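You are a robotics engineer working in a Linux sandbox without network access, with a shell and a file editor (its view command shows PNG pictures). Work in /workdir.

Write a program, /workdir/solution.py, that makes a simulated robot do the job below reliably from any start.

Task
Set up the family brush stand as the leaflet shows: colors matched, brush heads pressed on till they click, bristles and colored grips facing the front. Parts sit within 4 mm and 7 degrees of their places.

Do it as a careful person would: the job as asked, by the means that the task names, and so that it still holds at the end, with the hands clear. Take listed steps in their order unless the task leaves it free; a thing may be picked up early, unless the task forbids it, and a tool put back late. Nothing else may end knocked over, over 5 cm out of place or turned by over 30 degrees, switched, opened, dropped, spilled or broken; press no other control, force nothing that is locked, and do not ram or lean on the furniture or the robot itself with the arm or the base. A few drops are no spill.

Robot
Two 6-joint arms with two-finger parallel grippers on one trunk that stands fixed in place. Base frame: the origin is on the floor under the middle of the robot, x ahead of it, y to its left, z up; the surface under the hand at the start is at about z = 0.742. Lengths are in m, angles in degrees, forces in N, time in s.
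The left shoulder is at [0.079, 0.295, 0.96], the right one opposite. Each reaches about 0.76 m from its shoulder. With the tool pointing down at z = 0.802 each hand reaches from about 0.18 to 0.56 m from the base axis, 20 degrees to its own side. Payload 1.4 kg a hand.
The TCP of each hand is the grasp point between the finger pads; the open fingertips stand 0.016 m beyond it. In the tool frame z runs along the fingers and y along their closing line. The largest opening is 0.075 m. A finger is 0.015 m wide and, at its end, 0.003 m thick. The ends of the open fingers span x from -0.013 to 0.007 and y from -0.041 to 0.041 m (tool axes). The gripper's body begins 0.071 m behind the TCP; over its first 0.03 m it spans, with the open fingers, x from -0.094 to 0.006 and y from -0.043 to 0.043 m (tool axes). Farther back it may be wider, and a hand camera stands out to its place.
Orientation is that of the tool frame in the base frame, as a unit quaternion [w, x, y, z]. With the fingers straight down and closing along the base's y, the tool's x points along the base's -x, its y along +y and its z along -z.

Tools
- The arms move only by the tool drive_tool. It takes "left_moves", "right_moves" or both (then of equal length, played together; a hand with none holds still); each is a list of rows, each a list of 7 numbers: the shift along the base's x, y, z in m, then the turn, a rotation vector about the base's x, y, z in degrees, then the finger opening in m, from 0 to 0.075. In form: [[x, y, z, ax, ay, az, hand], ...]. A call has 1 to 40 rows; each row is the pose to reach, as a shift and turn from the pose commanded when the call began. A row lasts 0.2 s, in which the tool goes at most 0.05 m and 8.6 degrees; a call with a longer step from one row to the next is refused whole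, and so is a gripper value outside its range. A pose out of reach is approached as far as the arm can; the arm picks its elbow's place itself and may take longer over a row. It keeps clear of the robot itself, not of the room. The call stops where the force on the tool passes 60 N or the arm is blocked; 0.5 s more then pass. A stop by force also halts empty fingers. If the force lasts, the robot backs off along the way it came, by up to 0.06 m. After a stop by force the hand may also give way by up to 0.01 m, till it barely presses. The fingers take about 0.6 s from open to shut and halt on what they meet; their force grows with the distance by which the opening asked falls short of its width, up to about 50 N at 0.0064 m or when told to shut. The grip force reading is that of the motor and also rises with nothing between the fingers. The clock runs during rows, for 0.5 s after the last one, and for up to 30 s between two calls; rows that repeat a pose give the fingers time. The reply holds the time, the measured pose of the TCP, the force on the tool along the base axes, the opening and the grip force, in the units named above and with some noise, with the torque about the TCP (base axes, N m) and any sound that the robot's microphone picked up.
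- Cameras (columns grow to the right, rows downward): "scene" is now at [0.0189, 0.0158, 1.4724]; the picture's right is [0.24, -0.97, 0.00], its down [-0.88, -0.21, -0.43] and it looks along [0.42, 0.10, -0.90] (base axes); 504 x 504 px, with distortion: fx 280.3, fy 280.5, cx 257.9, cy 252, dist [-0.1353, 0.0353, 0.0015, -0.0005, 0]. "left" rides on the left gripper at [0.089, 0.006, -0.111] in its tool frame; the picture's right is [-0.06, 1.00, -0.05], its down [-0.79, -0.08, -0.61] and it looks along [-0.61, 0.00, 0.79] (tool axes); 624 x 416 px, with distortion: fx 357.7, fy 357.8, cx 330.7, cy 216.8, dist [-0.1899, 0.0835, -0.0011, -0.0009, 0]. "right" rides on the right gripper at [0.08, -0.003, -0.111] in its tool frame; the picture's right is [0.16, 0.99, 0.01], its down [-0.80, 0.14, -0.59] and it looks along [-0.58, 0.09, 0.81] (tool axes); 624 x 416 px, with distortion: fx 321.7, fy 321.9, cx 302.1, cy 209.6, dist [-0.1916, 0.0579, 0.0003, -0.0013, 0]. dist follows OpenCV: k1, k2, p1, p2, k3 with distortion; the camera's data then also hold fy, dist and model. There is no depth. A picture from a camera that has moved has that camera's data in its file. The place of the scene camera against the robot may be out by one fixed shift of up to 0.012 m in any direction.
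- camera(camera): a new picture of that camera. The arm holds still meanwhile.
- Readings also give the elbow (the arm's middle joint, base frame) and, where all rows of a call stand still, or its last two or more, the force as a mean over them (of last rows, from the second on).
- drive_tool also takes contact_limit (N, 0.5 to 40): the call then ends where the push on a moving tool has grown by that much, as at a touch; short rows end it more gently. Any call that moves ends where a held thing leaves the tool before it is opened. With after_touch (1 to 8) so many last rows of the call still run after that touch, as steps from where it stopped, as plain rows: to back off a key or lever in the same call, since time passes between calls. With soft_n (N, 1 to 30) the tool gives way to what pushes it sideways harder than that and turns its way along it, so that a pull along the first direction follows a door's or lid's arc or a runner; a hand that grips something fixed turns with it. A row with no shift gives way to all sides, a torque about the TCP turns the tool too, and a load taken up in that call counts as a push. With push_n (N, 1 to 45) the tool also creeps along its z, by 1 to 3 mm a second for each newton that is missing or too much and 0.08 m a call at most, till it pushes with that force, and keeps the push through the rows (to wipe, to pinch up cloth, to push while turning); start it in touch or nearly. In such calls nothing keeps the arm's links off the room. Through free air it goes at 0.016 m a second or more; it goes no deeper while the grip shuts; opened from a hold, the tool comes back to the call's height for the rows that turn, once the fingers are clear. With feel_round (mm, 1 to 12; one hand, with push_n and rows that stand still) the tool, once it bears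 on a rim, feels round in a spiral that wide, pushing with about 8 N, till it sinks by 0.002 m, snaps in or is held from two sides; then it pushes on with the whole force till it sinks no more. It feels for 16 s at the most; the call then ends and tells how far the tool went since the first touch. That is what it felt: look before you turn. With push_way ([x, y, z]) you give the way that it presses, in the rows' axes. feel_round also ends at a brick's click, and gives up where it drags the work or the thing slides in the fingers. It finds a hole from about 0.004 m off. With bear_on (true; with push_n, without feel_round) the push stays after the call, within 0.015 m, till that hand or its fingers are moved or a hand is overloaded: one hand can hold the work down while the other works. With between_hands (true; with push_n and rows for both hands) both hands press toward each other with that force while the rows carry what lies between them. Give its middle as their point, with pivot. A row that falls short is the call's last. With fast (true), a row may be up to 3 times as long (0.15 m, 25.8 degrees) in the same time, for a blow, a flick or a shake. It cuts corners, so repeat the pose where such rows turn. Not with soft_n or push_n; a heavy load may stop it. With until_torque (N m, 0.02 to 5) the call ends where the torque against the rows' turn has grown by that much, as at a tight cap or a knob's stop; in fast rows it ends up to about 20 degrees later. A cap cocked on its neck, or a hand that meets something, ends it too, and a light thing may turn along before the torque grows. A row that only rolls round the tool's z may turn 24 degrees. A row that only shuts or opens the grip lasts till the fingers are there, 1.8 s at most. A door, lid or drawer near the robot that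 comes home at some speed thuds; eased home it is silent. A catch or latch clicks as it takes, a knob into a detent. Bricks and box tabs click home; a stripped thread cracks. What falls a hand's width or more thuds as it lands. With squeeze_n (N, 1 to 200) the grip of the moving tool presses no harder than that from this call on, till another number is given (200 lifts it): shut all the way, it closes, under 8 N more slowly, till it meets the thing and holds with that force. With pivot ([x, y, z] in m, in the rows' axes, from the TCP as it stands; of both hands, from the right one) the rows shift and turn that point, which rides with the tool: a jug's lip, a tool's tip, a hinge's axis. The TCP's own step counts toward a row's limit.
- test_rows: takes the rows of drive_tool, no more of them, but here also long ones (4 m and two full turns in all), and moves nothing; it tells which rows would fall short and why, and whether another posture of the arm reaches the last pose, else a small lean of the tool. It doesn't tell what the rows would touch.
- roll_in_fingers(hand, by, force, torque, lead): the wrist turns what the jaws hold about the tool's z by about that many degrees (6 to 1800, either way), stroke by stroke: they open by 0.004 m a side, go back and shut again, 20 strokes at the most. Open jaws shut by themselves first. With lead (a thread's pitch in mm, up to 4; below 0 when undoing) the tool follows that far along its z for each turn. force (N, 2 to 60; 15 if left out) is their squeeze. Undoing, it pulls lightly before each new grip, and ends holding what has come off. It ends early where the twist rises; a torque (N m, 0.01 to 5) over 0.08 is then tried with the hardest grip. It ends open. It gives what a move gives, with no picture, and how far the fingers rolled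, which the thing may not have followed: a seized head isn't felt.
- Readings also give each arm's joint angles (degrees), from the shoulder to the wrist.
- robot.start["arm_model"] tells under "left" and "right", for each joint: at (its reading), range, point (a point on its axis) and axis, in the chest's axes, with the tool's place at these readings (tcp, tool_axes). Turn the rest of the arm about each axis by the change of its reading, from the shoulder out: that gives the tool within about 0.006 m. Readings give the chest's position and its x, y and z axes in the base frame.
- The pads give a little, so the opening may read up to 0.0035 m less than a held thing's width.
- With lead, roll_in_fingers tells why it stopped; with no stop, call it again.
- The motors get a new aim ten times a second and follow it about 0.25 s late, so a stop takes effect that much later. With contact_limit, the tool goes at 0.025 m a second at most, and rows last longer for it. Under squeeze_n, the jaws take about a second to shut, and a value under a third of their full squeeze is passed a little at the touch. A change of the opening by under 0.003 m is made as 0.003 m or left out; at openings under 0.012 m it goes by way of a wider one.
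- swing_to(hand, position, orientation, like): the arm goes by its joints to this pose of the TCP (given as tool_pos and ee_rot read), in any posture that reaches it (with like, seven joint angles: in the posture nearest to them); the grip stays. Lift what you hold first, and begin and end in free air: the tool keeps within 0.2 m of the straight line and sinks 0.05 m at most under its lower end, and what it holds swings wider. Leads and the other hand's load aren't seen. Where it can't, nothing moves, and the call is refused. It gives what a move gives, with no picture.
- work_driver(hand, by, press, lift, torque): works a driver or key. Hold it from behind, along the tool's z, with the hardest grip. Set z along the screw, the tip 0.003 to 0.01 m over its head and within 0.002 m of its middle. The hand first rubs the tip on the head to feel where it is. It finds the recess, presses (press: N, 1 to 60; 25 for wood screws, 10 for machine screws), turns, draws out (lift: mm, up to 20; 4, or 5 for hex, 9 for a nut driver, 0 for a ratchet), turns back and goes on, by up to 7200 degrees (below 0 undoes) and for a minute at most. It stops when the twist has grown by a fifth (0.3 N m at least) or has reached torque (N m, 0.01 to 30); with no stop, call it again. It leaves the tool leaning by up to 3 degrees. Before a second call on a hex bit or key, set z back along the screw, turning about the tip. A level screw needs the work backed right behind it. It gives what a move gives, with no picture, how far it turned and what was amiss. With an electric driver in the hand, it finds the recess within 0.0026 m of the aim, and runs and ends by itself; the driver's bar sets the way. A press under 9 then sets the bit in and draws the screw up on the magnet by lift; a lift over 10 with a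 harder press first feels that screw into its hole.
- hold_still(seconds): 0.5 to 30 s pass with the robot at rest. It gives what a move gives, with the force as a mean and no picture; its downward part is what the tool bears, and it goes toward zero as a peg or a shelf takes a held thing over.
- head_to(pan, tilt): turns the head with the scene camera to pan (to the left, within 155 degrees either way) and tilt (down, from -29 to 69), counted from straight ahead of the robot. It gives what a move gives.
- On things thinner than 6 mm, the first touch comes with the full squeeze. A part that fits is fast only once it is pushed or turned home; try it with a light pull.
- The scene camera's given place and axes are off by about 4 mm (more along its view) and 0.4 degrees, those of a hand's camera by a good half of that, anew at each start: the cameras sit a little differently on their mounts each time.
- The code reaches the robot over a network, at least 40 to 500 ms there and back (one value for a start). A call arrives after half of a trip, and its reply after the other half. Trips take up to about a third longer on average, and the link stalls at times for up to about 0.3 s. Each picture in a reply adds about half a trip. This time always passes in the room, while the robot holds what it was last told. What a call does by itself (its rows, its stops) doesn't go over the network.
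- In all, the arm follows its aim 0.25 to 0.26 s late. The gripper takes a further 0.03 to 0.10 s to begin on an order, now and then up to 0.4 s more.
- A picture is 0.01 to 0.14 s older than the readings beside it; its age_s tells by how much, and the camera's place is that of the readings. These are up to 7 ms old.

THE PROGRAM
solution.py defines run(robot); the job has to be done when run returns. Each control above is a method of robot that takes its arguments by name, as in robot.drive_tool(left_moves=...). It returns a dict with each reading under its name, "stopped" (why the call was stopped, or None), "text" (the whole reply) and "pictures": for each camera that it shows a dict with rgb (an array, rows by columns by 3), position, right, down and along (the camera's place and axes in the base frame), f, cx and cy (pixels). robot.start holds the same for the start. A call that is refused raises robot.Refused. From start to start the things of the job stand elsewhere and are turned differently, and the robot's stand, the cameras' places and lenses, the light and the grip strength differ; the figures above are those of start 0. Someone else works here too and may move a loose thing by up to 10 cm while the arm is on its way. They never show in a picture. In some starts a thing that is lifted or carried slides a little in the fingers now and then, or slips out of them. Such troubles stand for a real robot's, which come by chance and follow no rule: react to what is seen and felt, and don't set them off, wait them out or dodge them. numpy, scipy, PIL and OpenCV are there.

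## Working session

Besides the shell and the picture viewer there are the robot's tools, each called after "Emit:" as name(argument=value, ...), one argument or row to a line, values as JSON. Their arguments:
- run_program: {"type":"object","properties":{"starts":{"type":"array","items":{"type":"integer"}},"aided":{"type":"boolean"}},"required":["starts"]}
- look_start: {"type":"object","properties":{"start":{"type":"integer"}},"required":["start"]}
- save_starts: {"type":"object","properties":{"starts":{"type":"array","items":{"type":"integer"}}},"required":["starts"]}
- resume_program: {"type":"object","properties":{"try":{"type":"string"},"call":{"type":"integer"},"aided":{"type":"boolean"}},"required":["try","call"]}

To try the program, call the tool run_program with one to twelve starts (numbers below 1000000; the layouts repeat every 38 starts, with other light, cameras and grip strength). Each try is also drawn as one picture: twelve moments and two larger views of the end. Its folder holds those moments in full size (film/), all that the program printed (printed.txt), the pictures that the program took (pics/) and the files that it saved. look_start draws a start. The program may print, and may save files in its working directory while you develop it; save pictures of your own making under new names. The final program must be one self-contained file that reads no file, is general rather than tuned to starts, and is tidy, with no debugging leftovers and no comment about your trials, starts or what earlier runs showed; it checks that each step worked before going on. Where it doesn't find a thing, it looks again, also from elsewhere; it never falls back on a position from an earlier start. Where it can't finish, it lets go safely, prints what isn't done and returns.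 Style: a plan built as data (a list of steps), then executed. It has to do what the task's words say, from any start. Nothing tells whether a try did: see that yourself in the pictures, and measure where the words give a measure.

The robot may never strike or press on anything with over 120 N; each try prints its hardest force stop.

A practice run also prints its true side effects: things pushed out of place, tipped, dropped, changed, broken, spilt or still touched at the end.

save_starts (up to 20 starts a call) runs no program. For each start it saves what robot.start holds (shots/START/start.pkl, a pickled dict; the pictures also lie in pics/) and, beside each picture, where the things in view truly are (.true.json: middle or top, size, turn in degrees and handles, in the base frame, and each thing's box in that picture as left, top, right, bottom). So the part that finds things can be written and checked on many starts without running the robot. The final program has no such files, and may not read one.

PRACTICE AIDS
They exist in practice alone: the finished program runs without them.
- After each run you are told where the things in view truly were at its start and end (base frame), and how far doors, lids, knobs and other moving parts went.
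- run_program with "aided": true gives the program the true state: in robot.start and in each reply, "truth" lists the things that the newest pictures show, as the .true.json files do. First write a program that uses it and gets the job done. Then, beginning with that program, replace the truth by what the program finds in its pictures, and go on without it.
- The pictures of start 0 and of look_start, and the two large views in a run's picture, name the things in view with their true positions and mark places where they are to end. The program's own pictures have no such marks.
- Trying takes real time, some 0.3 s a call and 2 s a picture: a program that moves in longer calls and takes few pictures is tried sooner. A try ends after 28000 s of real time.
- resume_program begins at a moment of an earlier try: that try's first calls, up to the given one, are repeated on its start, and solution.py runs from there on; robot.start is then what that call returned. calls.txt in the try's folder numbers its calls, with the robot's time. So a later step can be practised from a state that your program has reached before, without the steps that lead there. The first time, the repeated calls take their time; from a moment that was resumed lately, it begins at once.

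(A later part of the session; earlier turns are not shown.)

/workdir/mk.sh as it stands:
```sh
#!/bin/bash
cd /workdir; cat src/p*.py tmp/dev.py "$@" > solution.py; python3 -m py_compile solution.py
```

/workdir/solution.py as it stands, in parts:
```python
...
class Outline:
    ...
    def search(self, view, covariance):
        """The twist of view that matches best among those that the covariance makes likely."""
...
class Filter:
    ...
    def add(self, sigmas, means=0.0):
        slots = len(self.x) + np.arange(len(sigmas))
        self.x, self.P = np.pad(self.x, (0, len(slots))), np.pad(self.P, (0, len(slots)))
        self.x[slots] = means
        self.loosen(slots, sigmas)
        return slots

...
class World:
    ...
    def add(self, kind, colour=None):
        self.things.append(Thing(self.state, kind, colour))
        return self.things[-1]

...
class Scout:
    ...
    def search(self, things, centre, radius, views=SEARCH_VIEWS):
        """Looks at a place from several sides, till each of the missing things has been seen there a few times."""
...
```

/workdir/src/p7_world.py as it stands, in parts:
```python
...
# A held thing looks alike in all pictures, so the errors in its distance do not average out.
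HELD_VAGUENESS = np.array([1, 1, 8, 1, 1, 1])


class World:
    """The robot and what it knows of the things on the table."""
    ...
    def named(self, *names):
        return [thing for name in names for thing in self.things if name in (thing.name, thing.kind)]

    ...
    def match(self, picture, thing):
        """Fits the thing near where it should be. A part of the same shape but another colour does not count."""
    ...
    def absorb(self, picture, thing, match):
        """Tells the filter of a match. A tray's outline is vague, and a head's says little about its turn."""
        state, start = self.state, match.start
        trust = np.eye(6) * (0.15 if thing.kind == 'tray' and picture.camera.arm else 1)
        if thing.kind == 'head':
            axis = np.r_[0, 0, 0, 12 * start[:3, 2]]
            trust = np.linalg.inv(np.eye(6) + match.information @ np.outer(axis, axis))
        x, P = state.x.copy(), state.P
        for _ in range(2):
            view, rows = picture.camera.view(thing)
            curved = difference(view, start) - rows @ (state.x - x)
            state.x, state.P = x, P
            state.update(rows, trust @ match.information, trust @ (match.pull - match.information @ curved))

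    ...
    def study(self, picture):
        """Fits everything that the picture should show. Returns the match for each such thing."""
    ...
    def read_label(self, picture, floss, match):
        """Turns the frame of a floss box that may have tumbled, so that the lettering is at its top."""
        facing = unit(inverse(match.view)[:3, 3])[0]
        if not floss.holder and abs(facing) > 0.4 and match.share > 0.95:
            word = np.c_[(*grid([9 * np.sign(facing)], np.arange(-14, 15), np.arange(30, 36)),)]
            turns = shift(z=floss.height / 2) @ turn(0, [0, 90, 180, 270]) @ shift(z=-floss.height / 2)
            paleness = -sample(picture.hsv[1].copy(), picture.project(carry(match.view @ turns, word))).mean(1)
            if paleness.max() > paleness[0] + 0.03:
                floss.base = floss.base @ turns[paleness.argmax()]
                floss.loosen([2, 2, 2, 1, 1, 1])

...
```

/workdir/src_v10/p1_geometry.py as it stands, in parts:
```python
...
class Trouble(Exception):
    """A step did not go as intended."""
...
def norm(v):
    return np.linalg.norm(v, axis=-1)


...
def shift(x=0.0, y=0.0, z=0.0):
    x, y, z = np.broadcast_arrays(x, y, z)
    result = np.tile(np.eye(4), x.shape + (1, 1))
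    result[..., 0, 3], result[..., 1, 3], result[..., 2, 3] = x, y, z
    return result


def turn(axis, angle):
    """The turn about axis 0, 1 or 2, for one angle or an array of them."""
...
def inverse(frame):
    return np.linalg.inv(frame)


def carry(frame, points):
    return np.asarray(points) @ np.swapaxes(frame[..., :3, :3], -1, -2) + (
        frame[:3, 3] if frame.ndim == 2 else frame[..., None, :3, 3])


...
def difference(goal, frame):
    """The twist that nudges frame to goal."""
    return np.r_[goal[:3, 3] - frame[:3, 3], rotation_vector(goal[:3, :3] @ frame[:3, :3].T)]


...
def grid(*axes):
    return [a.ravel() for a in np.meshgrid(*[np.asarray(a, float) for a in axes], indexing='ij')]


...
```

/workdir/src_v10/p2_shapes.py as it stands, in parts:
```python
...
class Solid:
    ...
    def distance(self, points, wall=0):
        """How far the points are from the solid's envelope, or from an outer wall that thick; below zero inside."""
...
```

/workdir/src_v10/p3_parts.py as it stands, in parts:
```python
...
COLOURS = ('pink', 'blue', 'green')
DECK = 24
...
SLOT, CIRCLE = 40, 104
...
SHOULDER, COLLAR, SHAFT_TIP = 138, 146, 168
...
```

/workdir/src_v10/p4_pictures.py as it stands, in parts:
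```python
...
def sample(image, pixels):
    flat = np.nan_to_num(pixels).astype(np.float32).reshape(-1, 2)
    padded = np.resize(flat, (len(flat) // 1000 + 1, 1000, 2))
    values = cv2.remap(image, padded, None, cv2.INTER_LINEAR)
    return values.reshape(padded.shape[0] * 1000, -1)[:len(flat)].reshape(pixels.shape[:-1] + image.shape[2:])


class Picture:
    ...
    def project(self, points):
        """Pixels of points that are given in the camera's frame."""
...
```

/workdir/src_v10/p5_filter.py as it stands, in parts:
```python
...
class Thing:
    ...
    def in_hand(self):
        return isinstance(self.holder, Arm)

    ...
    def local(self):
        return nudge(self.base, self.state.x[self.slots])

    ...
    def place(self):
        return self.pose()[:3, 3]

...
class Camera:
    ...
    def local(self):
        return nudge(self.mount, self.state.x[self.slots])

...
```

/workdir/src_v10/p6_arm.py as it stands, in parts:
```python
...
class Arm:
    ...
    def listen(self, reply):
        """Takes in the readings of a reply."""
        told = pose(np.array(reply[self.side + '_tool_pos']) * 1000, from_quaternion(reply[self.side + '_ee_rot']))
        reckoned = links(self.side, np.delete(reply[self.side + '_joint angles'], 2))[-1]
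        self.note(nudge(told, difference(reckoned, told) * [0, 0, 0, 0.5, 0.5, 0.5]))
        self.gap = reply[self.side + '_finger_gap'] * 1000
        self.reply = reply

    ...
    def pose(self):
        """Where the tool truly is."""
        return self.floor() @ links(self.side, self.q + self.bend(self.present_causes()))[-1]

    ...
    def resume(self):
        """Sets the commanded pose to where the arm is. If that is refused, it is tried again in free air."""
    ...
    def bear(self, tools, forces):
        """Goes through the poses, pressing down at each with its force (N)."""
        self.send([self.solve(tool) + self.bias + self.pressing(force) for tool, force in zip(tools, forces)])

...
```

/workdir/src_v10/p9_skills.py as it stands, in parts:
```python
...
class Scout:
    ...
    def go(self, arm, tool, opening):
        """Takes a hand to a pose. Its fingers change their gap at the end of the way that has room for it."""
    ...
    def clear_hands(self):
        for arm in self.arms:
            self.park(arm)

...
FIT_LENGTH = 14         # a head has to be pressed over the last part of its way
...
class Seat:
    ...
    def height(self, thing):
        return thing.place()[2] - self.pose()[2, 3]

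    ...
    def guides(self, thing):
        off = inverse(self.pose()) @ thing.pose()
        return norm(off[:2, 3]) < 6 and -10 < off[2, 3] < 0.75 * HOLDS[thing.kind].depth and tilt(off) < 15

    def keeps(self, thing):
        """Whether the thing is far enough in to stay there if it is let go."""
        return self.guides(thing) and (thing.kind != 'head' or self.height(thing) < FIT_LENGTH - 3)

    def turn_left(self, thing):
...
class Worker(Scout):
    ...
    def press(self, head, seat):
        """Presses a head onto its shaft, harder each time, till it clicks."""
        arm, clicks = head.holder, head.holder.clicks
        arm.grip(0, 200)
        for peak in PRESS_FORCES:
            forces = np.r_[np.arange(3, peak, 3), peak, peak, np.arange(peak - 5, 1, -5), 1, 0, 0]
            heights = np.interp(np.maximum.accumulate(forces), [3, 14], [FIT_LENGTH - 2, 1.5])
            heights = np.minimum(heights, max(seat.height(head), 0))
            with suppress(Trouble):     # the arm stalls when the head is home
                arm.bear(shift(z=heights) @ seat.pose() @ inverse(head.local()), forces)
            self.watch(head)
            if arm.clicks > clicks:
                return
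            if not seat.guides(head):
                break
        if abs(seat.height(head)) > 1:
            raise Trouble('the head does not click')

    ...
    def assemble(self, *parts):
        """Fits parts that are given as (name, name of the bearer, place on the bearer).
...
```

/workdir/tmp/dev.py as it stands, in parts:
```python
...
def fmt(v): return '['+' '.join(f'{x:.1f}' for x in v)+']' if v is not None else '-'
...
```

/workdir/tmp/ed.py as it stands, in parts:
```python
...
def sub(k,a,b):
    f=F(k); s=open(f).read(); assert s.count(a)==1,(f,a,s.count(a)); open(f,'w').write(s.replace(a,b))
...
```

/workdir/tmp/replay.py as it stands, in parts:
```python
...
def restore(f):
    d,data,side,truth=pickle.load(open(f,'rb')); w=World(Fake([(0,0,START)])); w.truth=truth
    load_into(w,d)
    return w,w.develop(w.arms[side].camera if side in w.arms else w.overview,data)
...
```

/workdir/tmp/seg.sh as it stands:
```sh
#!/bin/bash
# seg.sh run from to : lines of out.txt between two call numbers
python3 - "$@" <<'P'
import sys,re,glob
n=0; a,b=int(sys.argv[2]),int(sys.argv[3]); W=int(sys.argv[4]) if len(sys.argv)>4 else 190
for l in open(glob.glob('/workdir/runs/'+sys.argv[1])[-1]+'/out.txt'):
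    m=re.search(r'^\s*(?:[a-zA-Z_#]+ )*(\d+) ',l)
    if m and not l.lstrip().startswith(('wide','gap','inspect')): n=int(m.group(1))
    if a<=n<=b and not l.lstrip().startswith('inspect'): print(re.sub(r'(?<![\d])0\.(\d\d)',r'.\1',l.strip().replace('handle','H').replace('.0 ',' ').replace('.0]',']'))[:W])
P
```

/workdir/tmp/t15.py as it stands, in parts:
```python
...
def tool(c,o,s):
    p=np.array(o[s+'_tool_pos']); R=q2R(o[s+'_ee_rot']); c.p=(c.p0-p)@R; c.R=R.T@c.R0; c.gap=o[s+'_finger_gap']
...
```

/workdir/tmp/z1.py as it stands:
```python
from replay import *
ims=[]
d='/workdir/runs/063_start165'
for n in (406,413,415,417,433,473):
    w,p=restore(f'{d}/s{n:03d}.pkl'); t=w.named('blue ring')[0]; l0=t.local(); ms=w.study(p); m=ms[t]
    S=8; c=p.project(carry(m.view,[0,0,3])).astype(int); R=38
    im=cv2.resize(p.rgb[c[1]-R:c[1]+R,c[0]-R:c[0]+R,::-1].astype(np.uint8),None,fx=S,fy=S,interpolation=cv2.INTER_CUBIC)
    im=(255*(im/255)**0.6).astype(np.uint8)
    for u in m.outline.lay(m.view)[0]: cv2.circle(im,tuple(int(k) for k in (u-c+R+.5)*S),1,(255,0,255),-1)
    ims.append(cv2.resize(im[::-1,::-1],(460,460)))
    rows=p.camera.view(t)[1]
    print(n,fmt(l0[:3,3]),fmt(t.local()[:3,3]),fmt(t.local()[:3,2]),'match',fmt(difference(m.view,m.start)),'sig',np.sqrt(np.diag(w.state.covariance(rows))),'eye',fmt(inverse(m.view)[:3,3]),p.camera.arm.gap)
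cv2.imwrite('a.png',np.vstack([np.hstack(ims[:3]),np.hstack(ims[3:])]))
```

```bash
cd /workdir && cp -r src src_v11 && cd tmp && cat > e.py <<'E'
from ed import *
sub('7','''            word = np.c_[(*grid([9 * np.sign(facing)], np.arange(-14, 15), np.arange(30, 36)),)]
''','''            face = np.c_[(*grid([9 * np.sign(facing)], np.arange(-20, 21), np.arange(2, 43)),)]
''')
sub('7','''            paleness = -sample(picture.hsv[1].copy(), picture.project(carry(match.view @ turns, word))).mean(1)
            if paleness.max() > paleness[0] + 0.03:
                floss.base = floss.base @ turns[paleness.argmax()]
''','''            faces = sample(picture.hsv[1].copy(), picture.project(carry(match.view @ turns, face))).reshape(4, 41, 41)
            strokes = [cv2.morphologyEx(image, cv2.MORPH_BLACKHAT, np.ones((9, 9)))[LETTERS].mean() for image in faces]
            if max(strokes) > strokes[0] + 0.03:
                floss.base = floss.base @ turns[np.argmax(strokes)]
''')
sub('7','''HELD_VAGUENESS = np.array([1, 1, 8, 1, 1, 1])
''','''HELD_VAGUENESS = np.array([1, 1, 8, 1, 1, 1])
LETTERS = np.s_[6:35, 28:34]    # where the large word stands on the floss box's face
''')
sub('7','''        """Tells the filter of a match. A tray's outline is vague, and a head's says little about its turn."""
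        state, start = self.state, match.start
        trust = np.eye(6) * (0.15 if thing.kind == 'tray' and picture.camera.arm else 1)
        if thing.kind == 'head':
            axis = np.r_[0, 0, 0, 12 * start[:3, 2]]
            trust = np.linalg.inv(np.eye(6) + match.information @ np.outer(axis, axis))
''','''        """Tells the filter of a match.

        A tray's outline is vague, a head's says little about its turn, and that of a slim thing
        whose sides are covered by the fingers says nothing about its distance.
        """
        state, start = self.state, match.start
        unseen = np.array([np.r_[0, 0, 0, 12 * start[:3, 2]] * (thing.kind == 'head'),
                           np.r_[0, 0, 40, 0, 0, 0] * (thing.in_hand() and thing.kind in ('ring', 'head'))])
        trust = np.linalg.inv(np.eye(6) + match.information @ unseen.T @ unseen)
        if thing.kind == 'tray' and picture.camera.arm:
            trust *= 0.15
''')
sub('9','''        """Whether the thing is far enough in to stay there if it is let go."""
        return self.guides(thing) and (thing.kind != 'head' or self.height(thing) < FIT_LENGTH - 3)
''','''        """Whether the thing is far enough in to stay there if it is let go. A head may lean with its handle."""
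        if thing.kind == 'head':
            return norm(thing.place() - self.pose()[:3, 3]) < 15 and self.height(thing) < FIT_LENGTH - 3
        return self.guides(thing)
''')
sub('9','''        arm, clicks = head.holder, head.holder.clicks
''','''        arm, clicks, tool = head.holder, head.holder.clicks, inverse(head.local())
''')
sub('9','''            with suppress(Trouble):     # the arm stalls when the head is home
                arm.bear(shift(z=heights) @ seat.pose() @ inverse(head.local()), forces)
''','''            tool[2, 3] = inverse(head.local())[2, 3]    # on its shaft the head can only slide lengthwise
            with suppress(Trouble):                     # the arm stalls when the head is home
                arm.bear(shift(z=heights) @ seat.pose() @ tool, forces)
''')
sub('9','''            if not seat.guides(head):
                break
''','''            if not seat.guides(head):
                raise Trouble('the head has tipped')
''')
E
python3 e.py && cd .. && ./mk.sh && awk 'length>120' src/p*.py; diff -r src src_v11 | grep -c '^[<>]'; cat tmp/lib.py | head; cd tmp && python3 z1.py | cut -c1-110; sed -n '/def bear/,/^    def [a-z]*(.*xx/p' ../src/p6_arm.py | head -30
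```

```text
40
import glob
for f in sorted(glob.glob('/workdir/src/p*.py'))+['/workdir/tmp/dev.py']: exec(compile(open(f).read(),f,'exec'))
406 [468.2 -226.0 742.6] [468.2 -226.0 742.6] [-0.0 0.0 1.0] match [-0.7 -0.6 -0.4 -0.3 -1.8 0.2] sig [0.09 0.
413 [7.7 -0.0 16.1] [7.5 -0.1 15.9] [-0.8 -0.0 -0.6] match [0.0 0.6 3.9 0.0 -0.2 -0.0] sig [0.23 0.16 0.93 1.7
415 [7.2 -0.0 16.2] [7.2 -0.0 14.6] [-0.8 -0.0 -0.5] match [0.0 0.7 -7.5 5.0 -8.9 0.9] sig [0.31 0.19 1.53 1.1
417 [7.6 0.1 14.3] [7.5 0.1 14.1] [-0.8 -0.0 -0.5] match [0.0 0.1 -5.2 -0.1 -0.4 0.1] sig [0.4  0.17 1.48 1.02
433 [8.7 0.2 12.4] [8.7 0.1 12.2] [-0.8 -0.0 -0.5] match [-0.0 0.1 -8.4 -0.0 0.2 -0.1] sig [0.38 0.15 1.35 0.9
473 [10.3 0.1 9.7] [10.3 0.2 9.7] [-0.8 -0.0 -0.5] match [0.0 0.0 -4.8 0.1 0.3 -0.1] sig [0.33 0.14 1.15 0.94 
    def bear(self, tools, forces):
        """Goes through the poses, pressing down at each with its force (N)."""
        self.send([self.solve(tool) + self.bias + self.pressing(force) for tool, force in zip(tools, forces)])

    def rise(self, height):
        self.slide(shift(z=np.linspace(0, height, 5)[1:]) @ self.pose())

    def back_off(self, distance):
        self.slide(self.pose() @ shift(z=-np.linspace(0, distance, 8)[1:]))

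    def slide(self, tools):
        """Goes through the poses as closely as the joints allow."""
        self.follow(np.clip(self.solve(tools), LOWEST, HIGHEST), 40)

    def relax(self):
        self.send([self.q + self.bias])

    def settle(self, goal, tolerances, point=np.eye(4), tries=10):
        """Brings a frame that rides on the tool to goal, with short pulses that break the joints' friction."""
        weights, self.pulses = 1 / np.asarray(tolerances, float), (self.pulses + PULSE_START) / 2
        for _ in range(tries):
            frame = self.pose() @ point
            error = difference(goal, frame) * weights
            if norm(error) < 1:
                return True
            self.pulse(self.best_step(self.twists(frame[:3, 3]) * weights[:, None], error))
        return norm(difference(goal, self.pose() @ point) * weights) < 1

    @staticmethod
    def best_step(twists, error):
```

```bash
cd /workdir && cat mkx.sh; cat tmp/x1.py; ls runs/063_start144/s49*.pkl runs/063_start165/s40*.pkl runs/063_start143/s05*.pkl
```

```text
#!/bin/sh
# mkx.sh run/sNNN experiment.py
cd /workdir; ./mk.sh; echo "SNAP='$1'" >> solution.py; cat $2 >> solution.py; python3 -m py_compile solution.py && echo ok
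def experiment(robot):
    for a in K.arms: a.listen(robot.start); a.command=a.q.copy(); a.resume()
    K.last_grasp=None
    K.assemble(*[('head', f'{c} handle', (0, 0, COLLAR)) for c in ('blue','green')])
    K.clear_hands()
runs/063_start143/s050.pkl
runs/063_start143/s052.pkl
runs/063_start143/s054.pkl
runs/063_start143/s057.pkl
runs/063_start143/s059.pkl
runs/063_start144/s492.pkl
runs/063_start144/s495.pkl
runs/063_start144/s497.pkl
runs/063_start144/s499.pkl
runs/063_start165/s400.pkl
runs/063_start165/s402.pkl
runs/063_start165/s404.pkl
runs/063_start165/s406.pkl
```

```bash
cd /workdir && cat > tmp/x1.py <<'E'
def experiment(robot):
    for a in K.arms: a.listen(robot.start); a.command=a.q.copy(); a.resume()
    K.last_grasp=None
    K.assemble(('floss', 'stand', (SLOT, 0, DECK)))
    K.clear_hands()
E
./mkx.sh 063_start143/s050 tmp/x1.py
```

```text
ok
```

Emit:
resume_program(
  try="063_start143",
  call=49,
  aided=true,
)

```text
start 143: the program ran to its end; ended at 239 s after 59 calls; force stops 0; side effects: none; picture: runs/064_start143/film.png
truly, at the start (base frame, m): family brush stand middle [0.454, 0.006, 0.77], turned -32.0 degrees; pink toothbrush handle middle [0.528, 0.341, 0.837], turned -20.0 degrees; pink ring middle [0.329, -0.322, 0.757], turned 15.0 degrees; blue toothbrush handle middle [0.508, 0.223, 0.837], turned 62.0 degrees; blue ring middle [0.263, -0.307, 0.757], turned 106.0 degrees; green toothbrush handle middle [0.518, 0.282, 0.837], turned 123.0 degrees; green ring middle [0.396, -0.206, 0.757], turned -35.0 degrees; floss box middle [0.457, 0.439, 0.772], turned -57.0 degrees; gray drip saucer middle [0.327, -0.209, 0.761], turned 104.0 degrees; yellow rinsing cup middle [0.407, 0.239, 0.794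], turned 88.0 degrees; brush head middle [0.437, -0.195, 0.79], turned -91.0 degrees; brush head middle [0.422, -0.277, 0.794], turned -73.0 degrees; brush head middle [0.383, -0.342, 0.79], turned -115.0 degrees; brush head tray middle [0.361, -0.259, 0.761], turned -105.0 degrees; handle tray middle [0.454, 0.293, 0.757], turned -100.0 degrees; blue pajama top middle [0.637, 0.551, 0.779], its own corners (two of the hem, then the upper outer ends) [[0.663, 0.558, 0.761], [0.641, 0.569, 0.751], [0.585, 0.644, 0.751], [0.655, 0.449, 0.765]], the middle of its top edge [0.585, 0.537, 0.751], 22% lying open
truly, at the end (base frame, m): family brush stand middle [0.454, 0.006, 0.77], turned -32.0 degrees; pink toothbrush handle middle [0.528, 0.341, 0.837], turned -20.0 degrees; pink ring middle [0.329, -0.322, 0.757], turned 15.0 degrees; blue toothbrush handle middle [0.508, 0.223, 0.837], turned 62.0 degrees; blue ring middle [0.263, -0.307, 0.757], turned 106.0 degrees; green toothbrush handle middle [0.518, 0.282, 0.837], turned 123.0 degrees; green ring middle [0.396, -0.206, 0.757], turned -35.0 degrees; floss box middle [0.487, -0.016, 0.796], turned 147.0 degrees; gray drip saucer middle [0.327, -0.209, 0.761], turned 104.0 degrees; yellow rinsing cup middle [0.407, 0.239, 0.794], turned 88.0 degrees; brush head middle [0.437, -0.195, 0.79], turned -91.0 degrees; brush head middle [0.422, -0.277, 0.794], turned -73.0 degrees; brush head middle [0.383, -0.342, 0.79], turned -115.0 degrees; brush head tray middle [0.361, -0.259, 0.761], turned -105.0 degrees; handle tray middle [0.454, 0.293, 0.757], turned -100.0 degrees; blue pajama top middle [0.637, 0.551, 0.779], its own corners (two of the hem, then the upper outer ends) [[0.663, 0.558, 0.761], [0.641,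 0.569, 0.751], [0.585, 0.644, 0.751], [0.655, 0.449, 0.765]], the middle of its top edge [0.585, 0.537, 0.751], 22% lying open
```

```bash
cd /workdir && grep -h 'DONE\|TROUBLE\|grasp\|stand_on' runs/064*/out.txt | cut -c1-170; cat > tmp/x1.py <<'E'
def experiment(robot):
    for a in K.arms: a.listen(robot.start); a.command=a.q.copy(); a.resume()
    K.last_grasp=None
    K.assemble(*[(f'{c} ring', f'{c} handle', (0, 0, SHOULDER)) for c in ('blue','green')])
    K.assemble(*[('head', f'{c} handle', (0, 0, COLLAR)) for c in COLOURS])
    K.clear_hands()
E
./mkx.sh 063_start165/s402 tmp/x1.py
```

```text
 grasp 4 floss left pitch 50 z 39 q [-43.7 65.4 70.0 68.1 54.9 62.4] doubt 1.5
TROUBLE 17 the fingers do not get to the floss ['work_on', 'advance', 'grasp', 'grasp', 'reach', 'reach']
 grasp 24 floss left pitch 50 z 39 q [-43.8 65.8 69.6 67.2 54.2 60.9] doubt 0.3
DONE 58 231s floss est[-0.2 -0.1 0.0 0.0 -0.0 2.4] true[-0.9 -0.8 0.0 179.0] tilt 0,0
ok
```

Emit:
resume_program(
  try="063_start165",
  call=401,
  aided=true,
)

```text
start 165: the program ran to its end; ended at 1292 s after 290 calls; force stops 0; side effects: none; picture: runs/065_start165/film.png
truly, at the start (base frame, m): family brush stand middle [0.557, 0.024, 0.754], turned -135.0 degrees; pink toothbrush handle middle [0.551, 0.32, 0.821], turned -30.0 degrees; pink ring middle [0.485, -0.33, 0.741], turned 23.0 degrees; blue toothbrush handle middle [0.539, 0.378, 0.821], turned -150.0 degrees; blue ring middle [0.461, -0.223, 0.741], turned -54.0 degrees; green toothbrush handle middle [0.564, 0.261, 0.821], turned -74.0 degrees; green ring middle [0.447, -0.324, 0.741], turned 110.0 degrees; floss box middle [0.462, 0.345, 0.76], turned 15.0 degrees; gray drip saucer middle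 [0.55, -0.403, 0.741], turned -93.0 degrees; yellow rinsing cup middle [0.451, 0.274, 0.778], turned -27.0 degrees; brush head middle [0.556, -0.179, 0.774], turned -86.0 degrees; brush head middle [0.54, -0.258, 0.778], turned -86.0 degrees; brush head middle [0.544, -0.318, 0.778], turned -86.0 degrees; handle tray middle [0.488, 0.306, 0.741], turned -78.0 degrees; brush head tray middle [0.476, -0.263, 0.745], turned -86.0 degrees
truly, at the end (base frame, m): family brush stand middle [0.556, 0.025, 0.754], turned -134.0 degrees; pink toothbrush handle middle [0.633, 0.106, 0.841], turned -132.0 degrees; pink ring middle [0.633, 0.106, 0.899], turned 161.0 degrees; blue toothbrush handle middle [0.596, 0.069, 0.841], turned -134.0 degrees; blue ring middle [0.597, 0.069, 0.899], turned -21.0 degrees; green toothbrush handle middle [0.561, 0.031, 0.841], turned -134.0 degrees; green ring middle [0.561, 0.031, 0.9], turned 146.0 degrees; floss box middle [0.528, -0.003, 0.78], turned 46.0 degrees; gray drip saucer middle [0.483, -0.049, 0.765], turned -24.0 degrees; yellow rinsing cup middle [0.481, -0.048, 0.802], turned -62.0 degrees; brush head middle [0.632, 0.107, 0.94], turned -136.0 degrees; brush head middle [0.595, 0.07, 0.94], turned -134.0 degrees; brush head middle [0.56, 0.032, 0.94], turned -134.0 degrees; handle tray middle [0.486, 0.306, 0.741], turned -78.0 degrees; brush head tray middle [0.481, -0.26, 0.745], turned -85.0 degrees
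```

```bash
cd /workdir; N=60 python3 tmp/ev.py '065*'; tmp/seg.sh '065*' 8 60 200;  grep -h -B4 -A3 'heard: snap' runs/065*/out.txt | sed 's/.*est/est/' | cut -c1-200
```

```text
== 065_start165
D:br38 | D:gr90 | ## 160 heard: snap | ## stopped 160 stopped in row 15 (left hand): the arm was blocked; the commanded pose is now the measured one | D:h166 | ## 245 heard: snap | ## stopped 245 stopped in row 15 (left hand): the arm was blocked; the commanded pose is now the measured one | D:h251 | ## 284 heard: snap | D:h289
8 l bluering(80,.66,.75,3) [5.2 -3.9 5.7 0]
wide green ring 1.59,1->2.34 [0.2 -1.4 -0.5 0.8 0.5 0.1]
16 l bluering(75,.61,.91,1) [4 -3.8 4.9 0]
gap 17.7 in hand [1 0.7 0.5 1.5 -2 0]
18 l bluering(70,.66,1.01,2) [5.2 -3.7 5.9 0]
insert 18 blue ring ending 75,0
wide blue ring 1.87,0->2.25 [-0.3 0.7 -8.5 6.5 1.2 -0.7]
20 l blueH(98,.86,1.11,0) bluering(72,.72,1.53,4) [7 -3.1 6.8 0] [9.2 -4 5.9 -0.8] est[0.5 2.1 60.3 1.9 6.1 3] true[3 1 59 37] tilt 1,0
22 l blueH(154,.84,1.10,1) bluering(75,.77,1.53,4) [6.6 -3.1 7.1 0] [9.3 -4 5.9 -0.8] est[-1.5 -0 32 0.6 -0.1 -3.7] true[1 -1 30 34] tilt 5,0
27 l blueH(148,.84,1.09,1) bluering(73,.64,1.48,3) [7.1 -3.2 6.6 0] [9.2 -4 5.9 -0.8] est[-0 0.9 33.1 -0.5 -0.1 -1.4] true[2 0 32 36] tilt 6,0
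30 l blueH(148,.84,1.08,1) bluering(74,.72,1.51,4) [6.7 -3.3 7.1 0] [9.3 -4 6 -0.7] est[-0.5 -0.3 33.1 -1.1 0.1 -1.8] true[2 -1 31 36] tilt 6,0
32 l blueH(169,.83,1.05,0) bluering(73,.67,1.29,4) [7.1 -3 6.8 0] [9.2 -4 6 -0.7] est[-2 -0 20.7 -0.8 0.3 -2.4] true[0 -1 19 36] tilt 5,0
34 l blueH(204,.59,1.11,20) bluering(68,.79,1.27,4) [6.2 -4.1 6.4 0] [6.4 -4 5.5 -0.7] est[1 0.9 1.9 -0.1 -0.3 -0.3] true[1 1 1 38] tilt 5,1
38 l blueH(163,.83,1.11,0) bluering(78,.79,1.12,3) [8.8 -4.2 6 0] [8.4 -4 5.9 -0.3] est[0.5 -0.2 -0.1 0.4 0.2 -0.2] true[0 0 0 38] tilt 0,0
DONE 38 778s blue ring est[0 -0 -0 -0.1 -0 74.8] true[0 0 0 113] tilt 0,0
grasp 38 green ring right pitch 45 z 16 q [-3.5 31.7 139.5 -33.1 90.2 -0.4] doubt 6.9
42 r greenring(94,.98,1.53,2) [3.6 -4 5.7 0]
44 r greenring(87,.98,1.37,2) [3.6 -4 5.7 0]
46 r greenring(121,.88,1.20,1) [3.6 -4 5.7 0]
52 r greenring(86,.77,1.20,2) [3.6 -4.3 5 0]
gap 17.7 in hand [0.1 -0.6 1.1 -0.5 0.6 0.3]
54 r greenring(86,.71,1.29,1) [4.2 -4.1 5.1 0]
insert 54 green ring ending 82,0
56 r greenH(78,.72,.75,2) greenring(83,.75,1.31,2) [7.5 -4.2 6.2 0] [8.1 -3.8 5.9 -0.4] est[-2.6 -0.3 61.7 0 0.6 0.2] true[-2 0 61 -162.5] tilt 1,0
58 r greenH(114,.82,1.20,2) greenring(85,.71,1.28,1) [8.2 -4 5.7 0] [8.2 -3.7 5.9 -0.4] est[1.1 0.9 37.7 0.3 -0.2 0.1] true[1 1 38 -162.5] tilt 0,0
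est[-0.3 0.2 15.2 -0.1 -0.1 -0.3] true[0.0 0.9 16.0 -3.0] tilt 0,0
est[-0.8 0.6 6.2 -0.1 -0.5 -0.2] true[0.0 -0.1 6.0 -4.0] tilt 0,0
est[1.2 -0.4 5.6 -0.2 -0.5 -0.1] true[0.0 -0.1 6.0 -4.0] tilt 0,1
est[1.3 0.2 5.1 -0.2 -0.5 -0.0] true[1.0 -0.1 6.0 -4.0] tilt 0,1
   ## 160 heard: snap
   ## stopped 160 stopped in row 15 (left hand): the arm was blocked; the commanded pose is now the measured one
est[-3.3 1.6 0.6 0.3 0.4 -0.1] true[-1.0 0.9 1.0 -4.0] tilt 1,1
est[-3.3 1.6 0.2 0.0 0.6 -0.3] true[0.0 -0.1 0.0 -4.0] tilt 1,0
--
est[-0.0 0.0 15.6 -1.0 -0.5 -0.8] true[1.1 -0.0 16.0 0.0] tilt 1,1
est[-0.5 0.9 5.8 -0.4 -0.0 -0.4] true[1.1 -0.0 6.0 0.0] tilt 1,0
est[1.1 0.3 5.8 -0.6 -0.3 -0.3] true[1.1 -0.0 6.0 0.0] tilt 1,1
est[1.0 0.2 5.0 -0.5 -0.1 -0.2] true[1.1 -0.0 5.0 0.0] tilt 1,1
   ## 245 heard: snap
   ## stopped 245 stopped in row 15 (left hand): the arm was blocked; the commanded pose is now the measured one
est[-2.7 2.1 0.6 -0.3 0.5 -0.2] true[0.1 1.0 0.0 0.0] tilt 1,1
est[-1.9 1.5 0.7 0.0 0.2 0.0] true[1.1 -0.0 0.0 0.0] tilt 1,0
--
est[0.3 0.4 24.7 -0.2 -0.3 0.5] true[1.1 1.0 25.0 0.0] tilt 2,0
est[0.1 0.2 15.2 -0.2 -0.3 0.6] true[2.1 1.0 15.0 0.0] tilt 2,0
est[-0.9 -0.1 5.8 0.1 -0.1 0.2] true[1.1 1.0 6.0 0.0] tilt 2,0
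est[0.6 0.6 5.0 0.2 -0.2 0.3] true[1.1 1.0 5.0 0.0] tilt 2,1
   ## 284 heard: snap
est[-0.6 -0.0 0.1 0.1 0.4 -0.0] true[2.1 1.0 0.0 0.0] tilt 2,0
est[-0.4 0.0 0.2 0.3 0.1 0.2] true[0.1 -0.0 0.0 0.0] tilt 1,0
est[-0.0 0.0 0.0 0.0 0.0 0.1] true[0.1 -0.0 0.0 0.0] tilt 1,0
```

```bash
cd /workdir && cat src/p*.py > solution.py && python3 -m py_compile solution.py && python3 - <<'E'
import ast,re,collections
s=open('/workdir/solution.py').read(); t=ast.parse(s)
words=collections.Counter(re.findall(r'[A-Za-z_]\w*',s))
defs=set()
for n in ast.walk(t):
    if isinstance(n,(ast.FunctionDef,ast.ClassDef)): defs.add(n.name)
    elif isinstance(n,ast.Name) and isinstance(n.ctx,ast.Store): defs.add(n.id)
    elif isinstance(n,ast.Attribute) and isinstance(n.ctx,ast.Store): defs.add(n.attr)
    elif isinstance(n,ast.alias): defs.add((n.asname or n.name).split('.')[0])
    elif isinstance(n,ast.arg): defs.add(n.arg)
loads={n.id for n in ast.walk(t) if isinstance(n,ast.Name) and isinstance(n.ctx,ast.Load)}|{n.attr for n in ast.walk(t) if isinstance(n,ast.Attribute) and isinstance(n.ctx,ast.Load)}
print('never read:',sorted(d for d in defs if d not in loads))
print('long:',[i for i,l in enumerate(s.splitlines(),1) if len(l)>120], 'lines',s.count('\n'))
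print([l.strip() for l in s.splitlines() if re.search(r'open\(|pickle|truth|imwrite|print\(|TODO|debug',l)])
E
grep -n '#' solution.py | cut -c1-160 | grep -v -- '-----'; sed -n 1,22p solution.py
```

```text
never read: ['_', '__len__', 'assemble', 'check', 'judge_heads', 'run', 'survey']
long: [] lines 2505
["print(f'The hands may not be clear, because {trouble}.')", "print(f'Stopped because {trouble}. Not done:', '; '.join(step[0] for step in PLAN[number:]))"]
415:# One finger in the tool frame, for a shut gripper: rows of z, back x and thickness. Its front is flat.
430:# Hue, its leeway and the least saturation of each colour.
433:# Weights for the logarithms of red, green and blue, and the least sum that tells a grip from white in any light.
513:        if colour == 'pink':    # warm light makes it both deeper and redder
515:        if colour == 'orange':  # it looks yellower and paler where it is overexposed
858:                # All edges of one outline may lie a little too far out or in together.
1096:# How well a thing has to match to count as found, and to be followed from picture to picture.
1099:# A held thing looks alike in all pictures, so the errors in its distance do not average out.
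1101:LETTERS = np.s_[6:35, 28:34]    # where the large word stands on the floss box's face
1505:# The cost of a head's grasp by the angle between its bristles and the fingers' faces. The head has ten sides:
1506:# it may roll if it is held by two edges, and a finger turns it if it meets the bristles aslant.
1509:# Balls that cover the forearm and the wrist, by the number of their joint's frame.
1653:        if thing.kind == 'head':    # the fingers hide a head that lies in line with them
1655:        if not upright(frame):      # both fingertips have to stay over the table
1795:    # A head has to stand somewhere first, to be turned the right way.
1871:# Distance, azimuth (against the line from the shoulder) and pitch of the views for a search.
2062:FIT_LENGTH = 14         # a head has to be pressed over the last part of its way
2063:EDGE_TO_FLAT = 0.55     # and is at least this much wider across its edges than across its sides
2067:# Where to try to put a thing in, along and across the line of sight.
2262:            tool[2, 3] = inverse(head.local())[2, 3]    # on its shaft the head can only slide lengthwise
2263:            with suppress(Trouble):                     # the arm stalls when the head is home
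2401:                self.relocate()     # the search for one thing may show that another has moved
"""Sets up the family brush stand as the leaflet shows.

Lengths are in mm and angles in degrees; poses are 4 x 4 matrices in the robot's base frame.
A Kalman filter fits the outlines of the parts to the pictures. It keeps track of the parts
and calibrates the arms and cameras on the way. The job itself is the list PLAN at the end.
"""
from collections import Counter
from contextlib import suppress
from itertools import combinations

import cv2
import numpy as np

RAD = np.pi / 180
UP = np.array([0.0, 0.0, 1.0])
RANDOM = np.random.default_rng(0)


class Trouble(Exception):
    """A step did not go as intended."""
```

```bash
cd /workdir && grep -h -A2 'heard: snap' runs/063*/out.txt | grep -v '##' | grep -o 'est\[[^]]*\]' | awk '{gsub(/est\[/,"",$1); printf "%.1f ", sqrt($1*$1+$2*$2)}'; echo; ps aux --sort=-%cpu | head -5 | cut -c1-160; uptime
```

```text
0.6 0.3 0.3 0.1 1.1 0.1 0.4 1.1 0.9 0.7 0.9 1.7 2.1 2.1 1.1 0.3 0.9 0.5 1.0 0.0 0.2 1.0 0.7 1.1 0.1 1.6 0.4 95.2 90.1 2.3 1.7 0.8 0.8 1.5 0.9 0.6 0.4 0.4 0.6 3.1 2.0 1.1 0.2 0.5 0.2 0.6 2.1 1.1 
USER       PID %CPU %MEM    VSZ   RSS TTY      STAT START   TIME COMMAND
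root         1  0.7  0.3  65908 13868 ?        S<Ll Jan04   6:57 /process_api --firecracker-init --addr 0.0.0.0:2024 --max-ws-buffer-size 32768 --block-local-co
root     11729  0.4  0.0      0     0 ?        I    05:30   1:44 [kdamond.0]
root     14327  0.2  0.0      0     0 ?        I    12:19   0:01 [kworker/0:0-virtio_vsock]
 12:27:36 up 15:35,  0 users,  load average: 0.17, 0.18, 0.18
```

```bash
cd /workdir/tmp && ../tmp/seg.sh '065*' 150 166 200; cat > z5.py <<'E'
from replay import *
import inspect as I
old={}
for f in sorted(glob.glob('/workdir/src_v11/p*.py')): exec(compile(open(f).read(),f,'exec'),old)
new=World.absorb
for n in (161,162,246,247):
  for nm,fn in (('new',new),('old',old['World'].absorb)):
    f=f'/workdir/runs/065_start165/s{n:03d}.pkl'
    if not glob.glob(f): continue
    World.absorb=fn; w,p=restore(f); t=p.camera.arm.held; l0=t.local(); h=min(w.named('handle'),key=lambda h:norm(h.place()-t.place())); d0=difference(t.pose(),h.pose()@shift(z=COLLAR)); ms=w.study(p); m=ms[t]
    print(n,nm,fmt(l0[:3,3]),fmt(t.local()[:3,3]),'match',fmt(difference(m.view,m.start)),fmt(d0[:3]),fmt(difference(t.pose(),h.pose()@shift(z=COLLAR))[:3]))
E
python3 z5.py
```

```text
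150 l pinkH(156,.83,1.35,1) head(54,.81,.37,1) [8.7 -3.9 5.7 -0.7] [8.6 -3.2 6 0.3] est[0.1 0.2 24.4 -0.1 0 -0.3] true[0.1 1 25 -1] tilt 1,0
152 l pinkH(160,.84,1.35,2) head(56,.84,.44,1) [8.3 -3.9 5.5 1.3] [8.6 -3.3 5.5 0.3] est[-0.3 0.2 15.2 -0.1 -0.1 -0.3] true[0 0.9 16 -3] tilt 0,0
155 l pinkH(177,.81,1.32,0) head(54,.85,.43,1) [8.5 -3.4 6 1.4] [9.6 -4.2 5.5 -0.7] est[-0.8 0.6 6.2 -0.1 -0.5 -0.2] true[0 -0.1 6 -4] tilt 0,0
157 l pinkH(165,.84,1.35,5) head(54,.85,.43,2) [8.6 -3.5 5.4 1.5] [7.7 -3.3 5.5 -0.7] est[1.2 -0.4 5.6 -0.2 -0.5 -0.1] true[0 -0.1 6 -4] tilt 0,1
159 l pinkH(172,.80,1.32,18) head(54,.81,.41,8) [7.9 -2.9 5.4 1.5] [7.8 -3.3 5.5 -0.7] est[1.3 0.2 5.1 -0.2 -0.5 -0] true[1 -0.1 6 -4] tilt 0,1
## 160 heard: snap
## stopped 160 stopped in row 15 (left hand): the arm was blocked; the commanded pose is now the measured one
162 l pinkH(183,.79,1.40,5) head(54,.83,.56,2) [8.6 -3.8 5.9 1.5] [10.6 -4.3 5.5 -0.7] est[-3.3 1.6 0.6 0.3 0.4 -0.1] true[-1 0.9 1 -4] tilt 1,1
166 l pinkH(154,.89,1.42,1) head(119,.63,.60,1) [5.9 -2.3 6 1.3] [8.8 -4 6 -0.7] est[-3.3 1.6 0.2 0 0.6 -0.3] true[0 -0.1 0 -4] tilt 1,0
DONE 166 1030s head est[-0.1 0 -0 -0 0 -0.2] true[0 -0.1 0 -4] tilt 1,0
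162 new [9.8 0.3 19.2] [9.8 0.3 19.2] match [0.2 0.2 0.0 0.3 0.8 -0.1] [-4.2 0.9 0.4] [-3.3 1.6 0.6]
162 old [9.8 0.3 19.2] [9.8 0.3 19.2] match [0.2 0.2 0.0 0.3 0.9 -0.1] [-4.2 0.9 0.4] [-3.3 1.6 0.6]
247 new [11.6 0.2 18.4] [11.6 0.2 18.3] match [0.1 0.1 0.1 0.4 1.8 -0.2] [-3.3 2.0 0.7] [-2.7 2.1 0.6]
247 old [11.6 0.2 18.4] [11.5 0.2 18.4] match [0.1 0.1 0.1 0.3 1.7 -0.2] [-3.3 2.0 0.7] [-2.7 2.0 0.6]
```

```bash
cd /workdir && rm -f runs/062_*/s*.pkl && md5sum solution.py && cp solution.py tmp/final_a.py && python3 -c "
import random; s=random.sample(range(300,5000),12); print(s,[x%38 for x in s])"
```

```text
db2130785f120b1e0f11e72f7472e8c6  solution.py
[4845, 1712, 2538, 3643, 840, 608, 1647, 2851, 3337, 1493, 3835, 1905] [19, 2, 30, 33, 4, 0, 13, 1, 31, 11, 35, 5]
```

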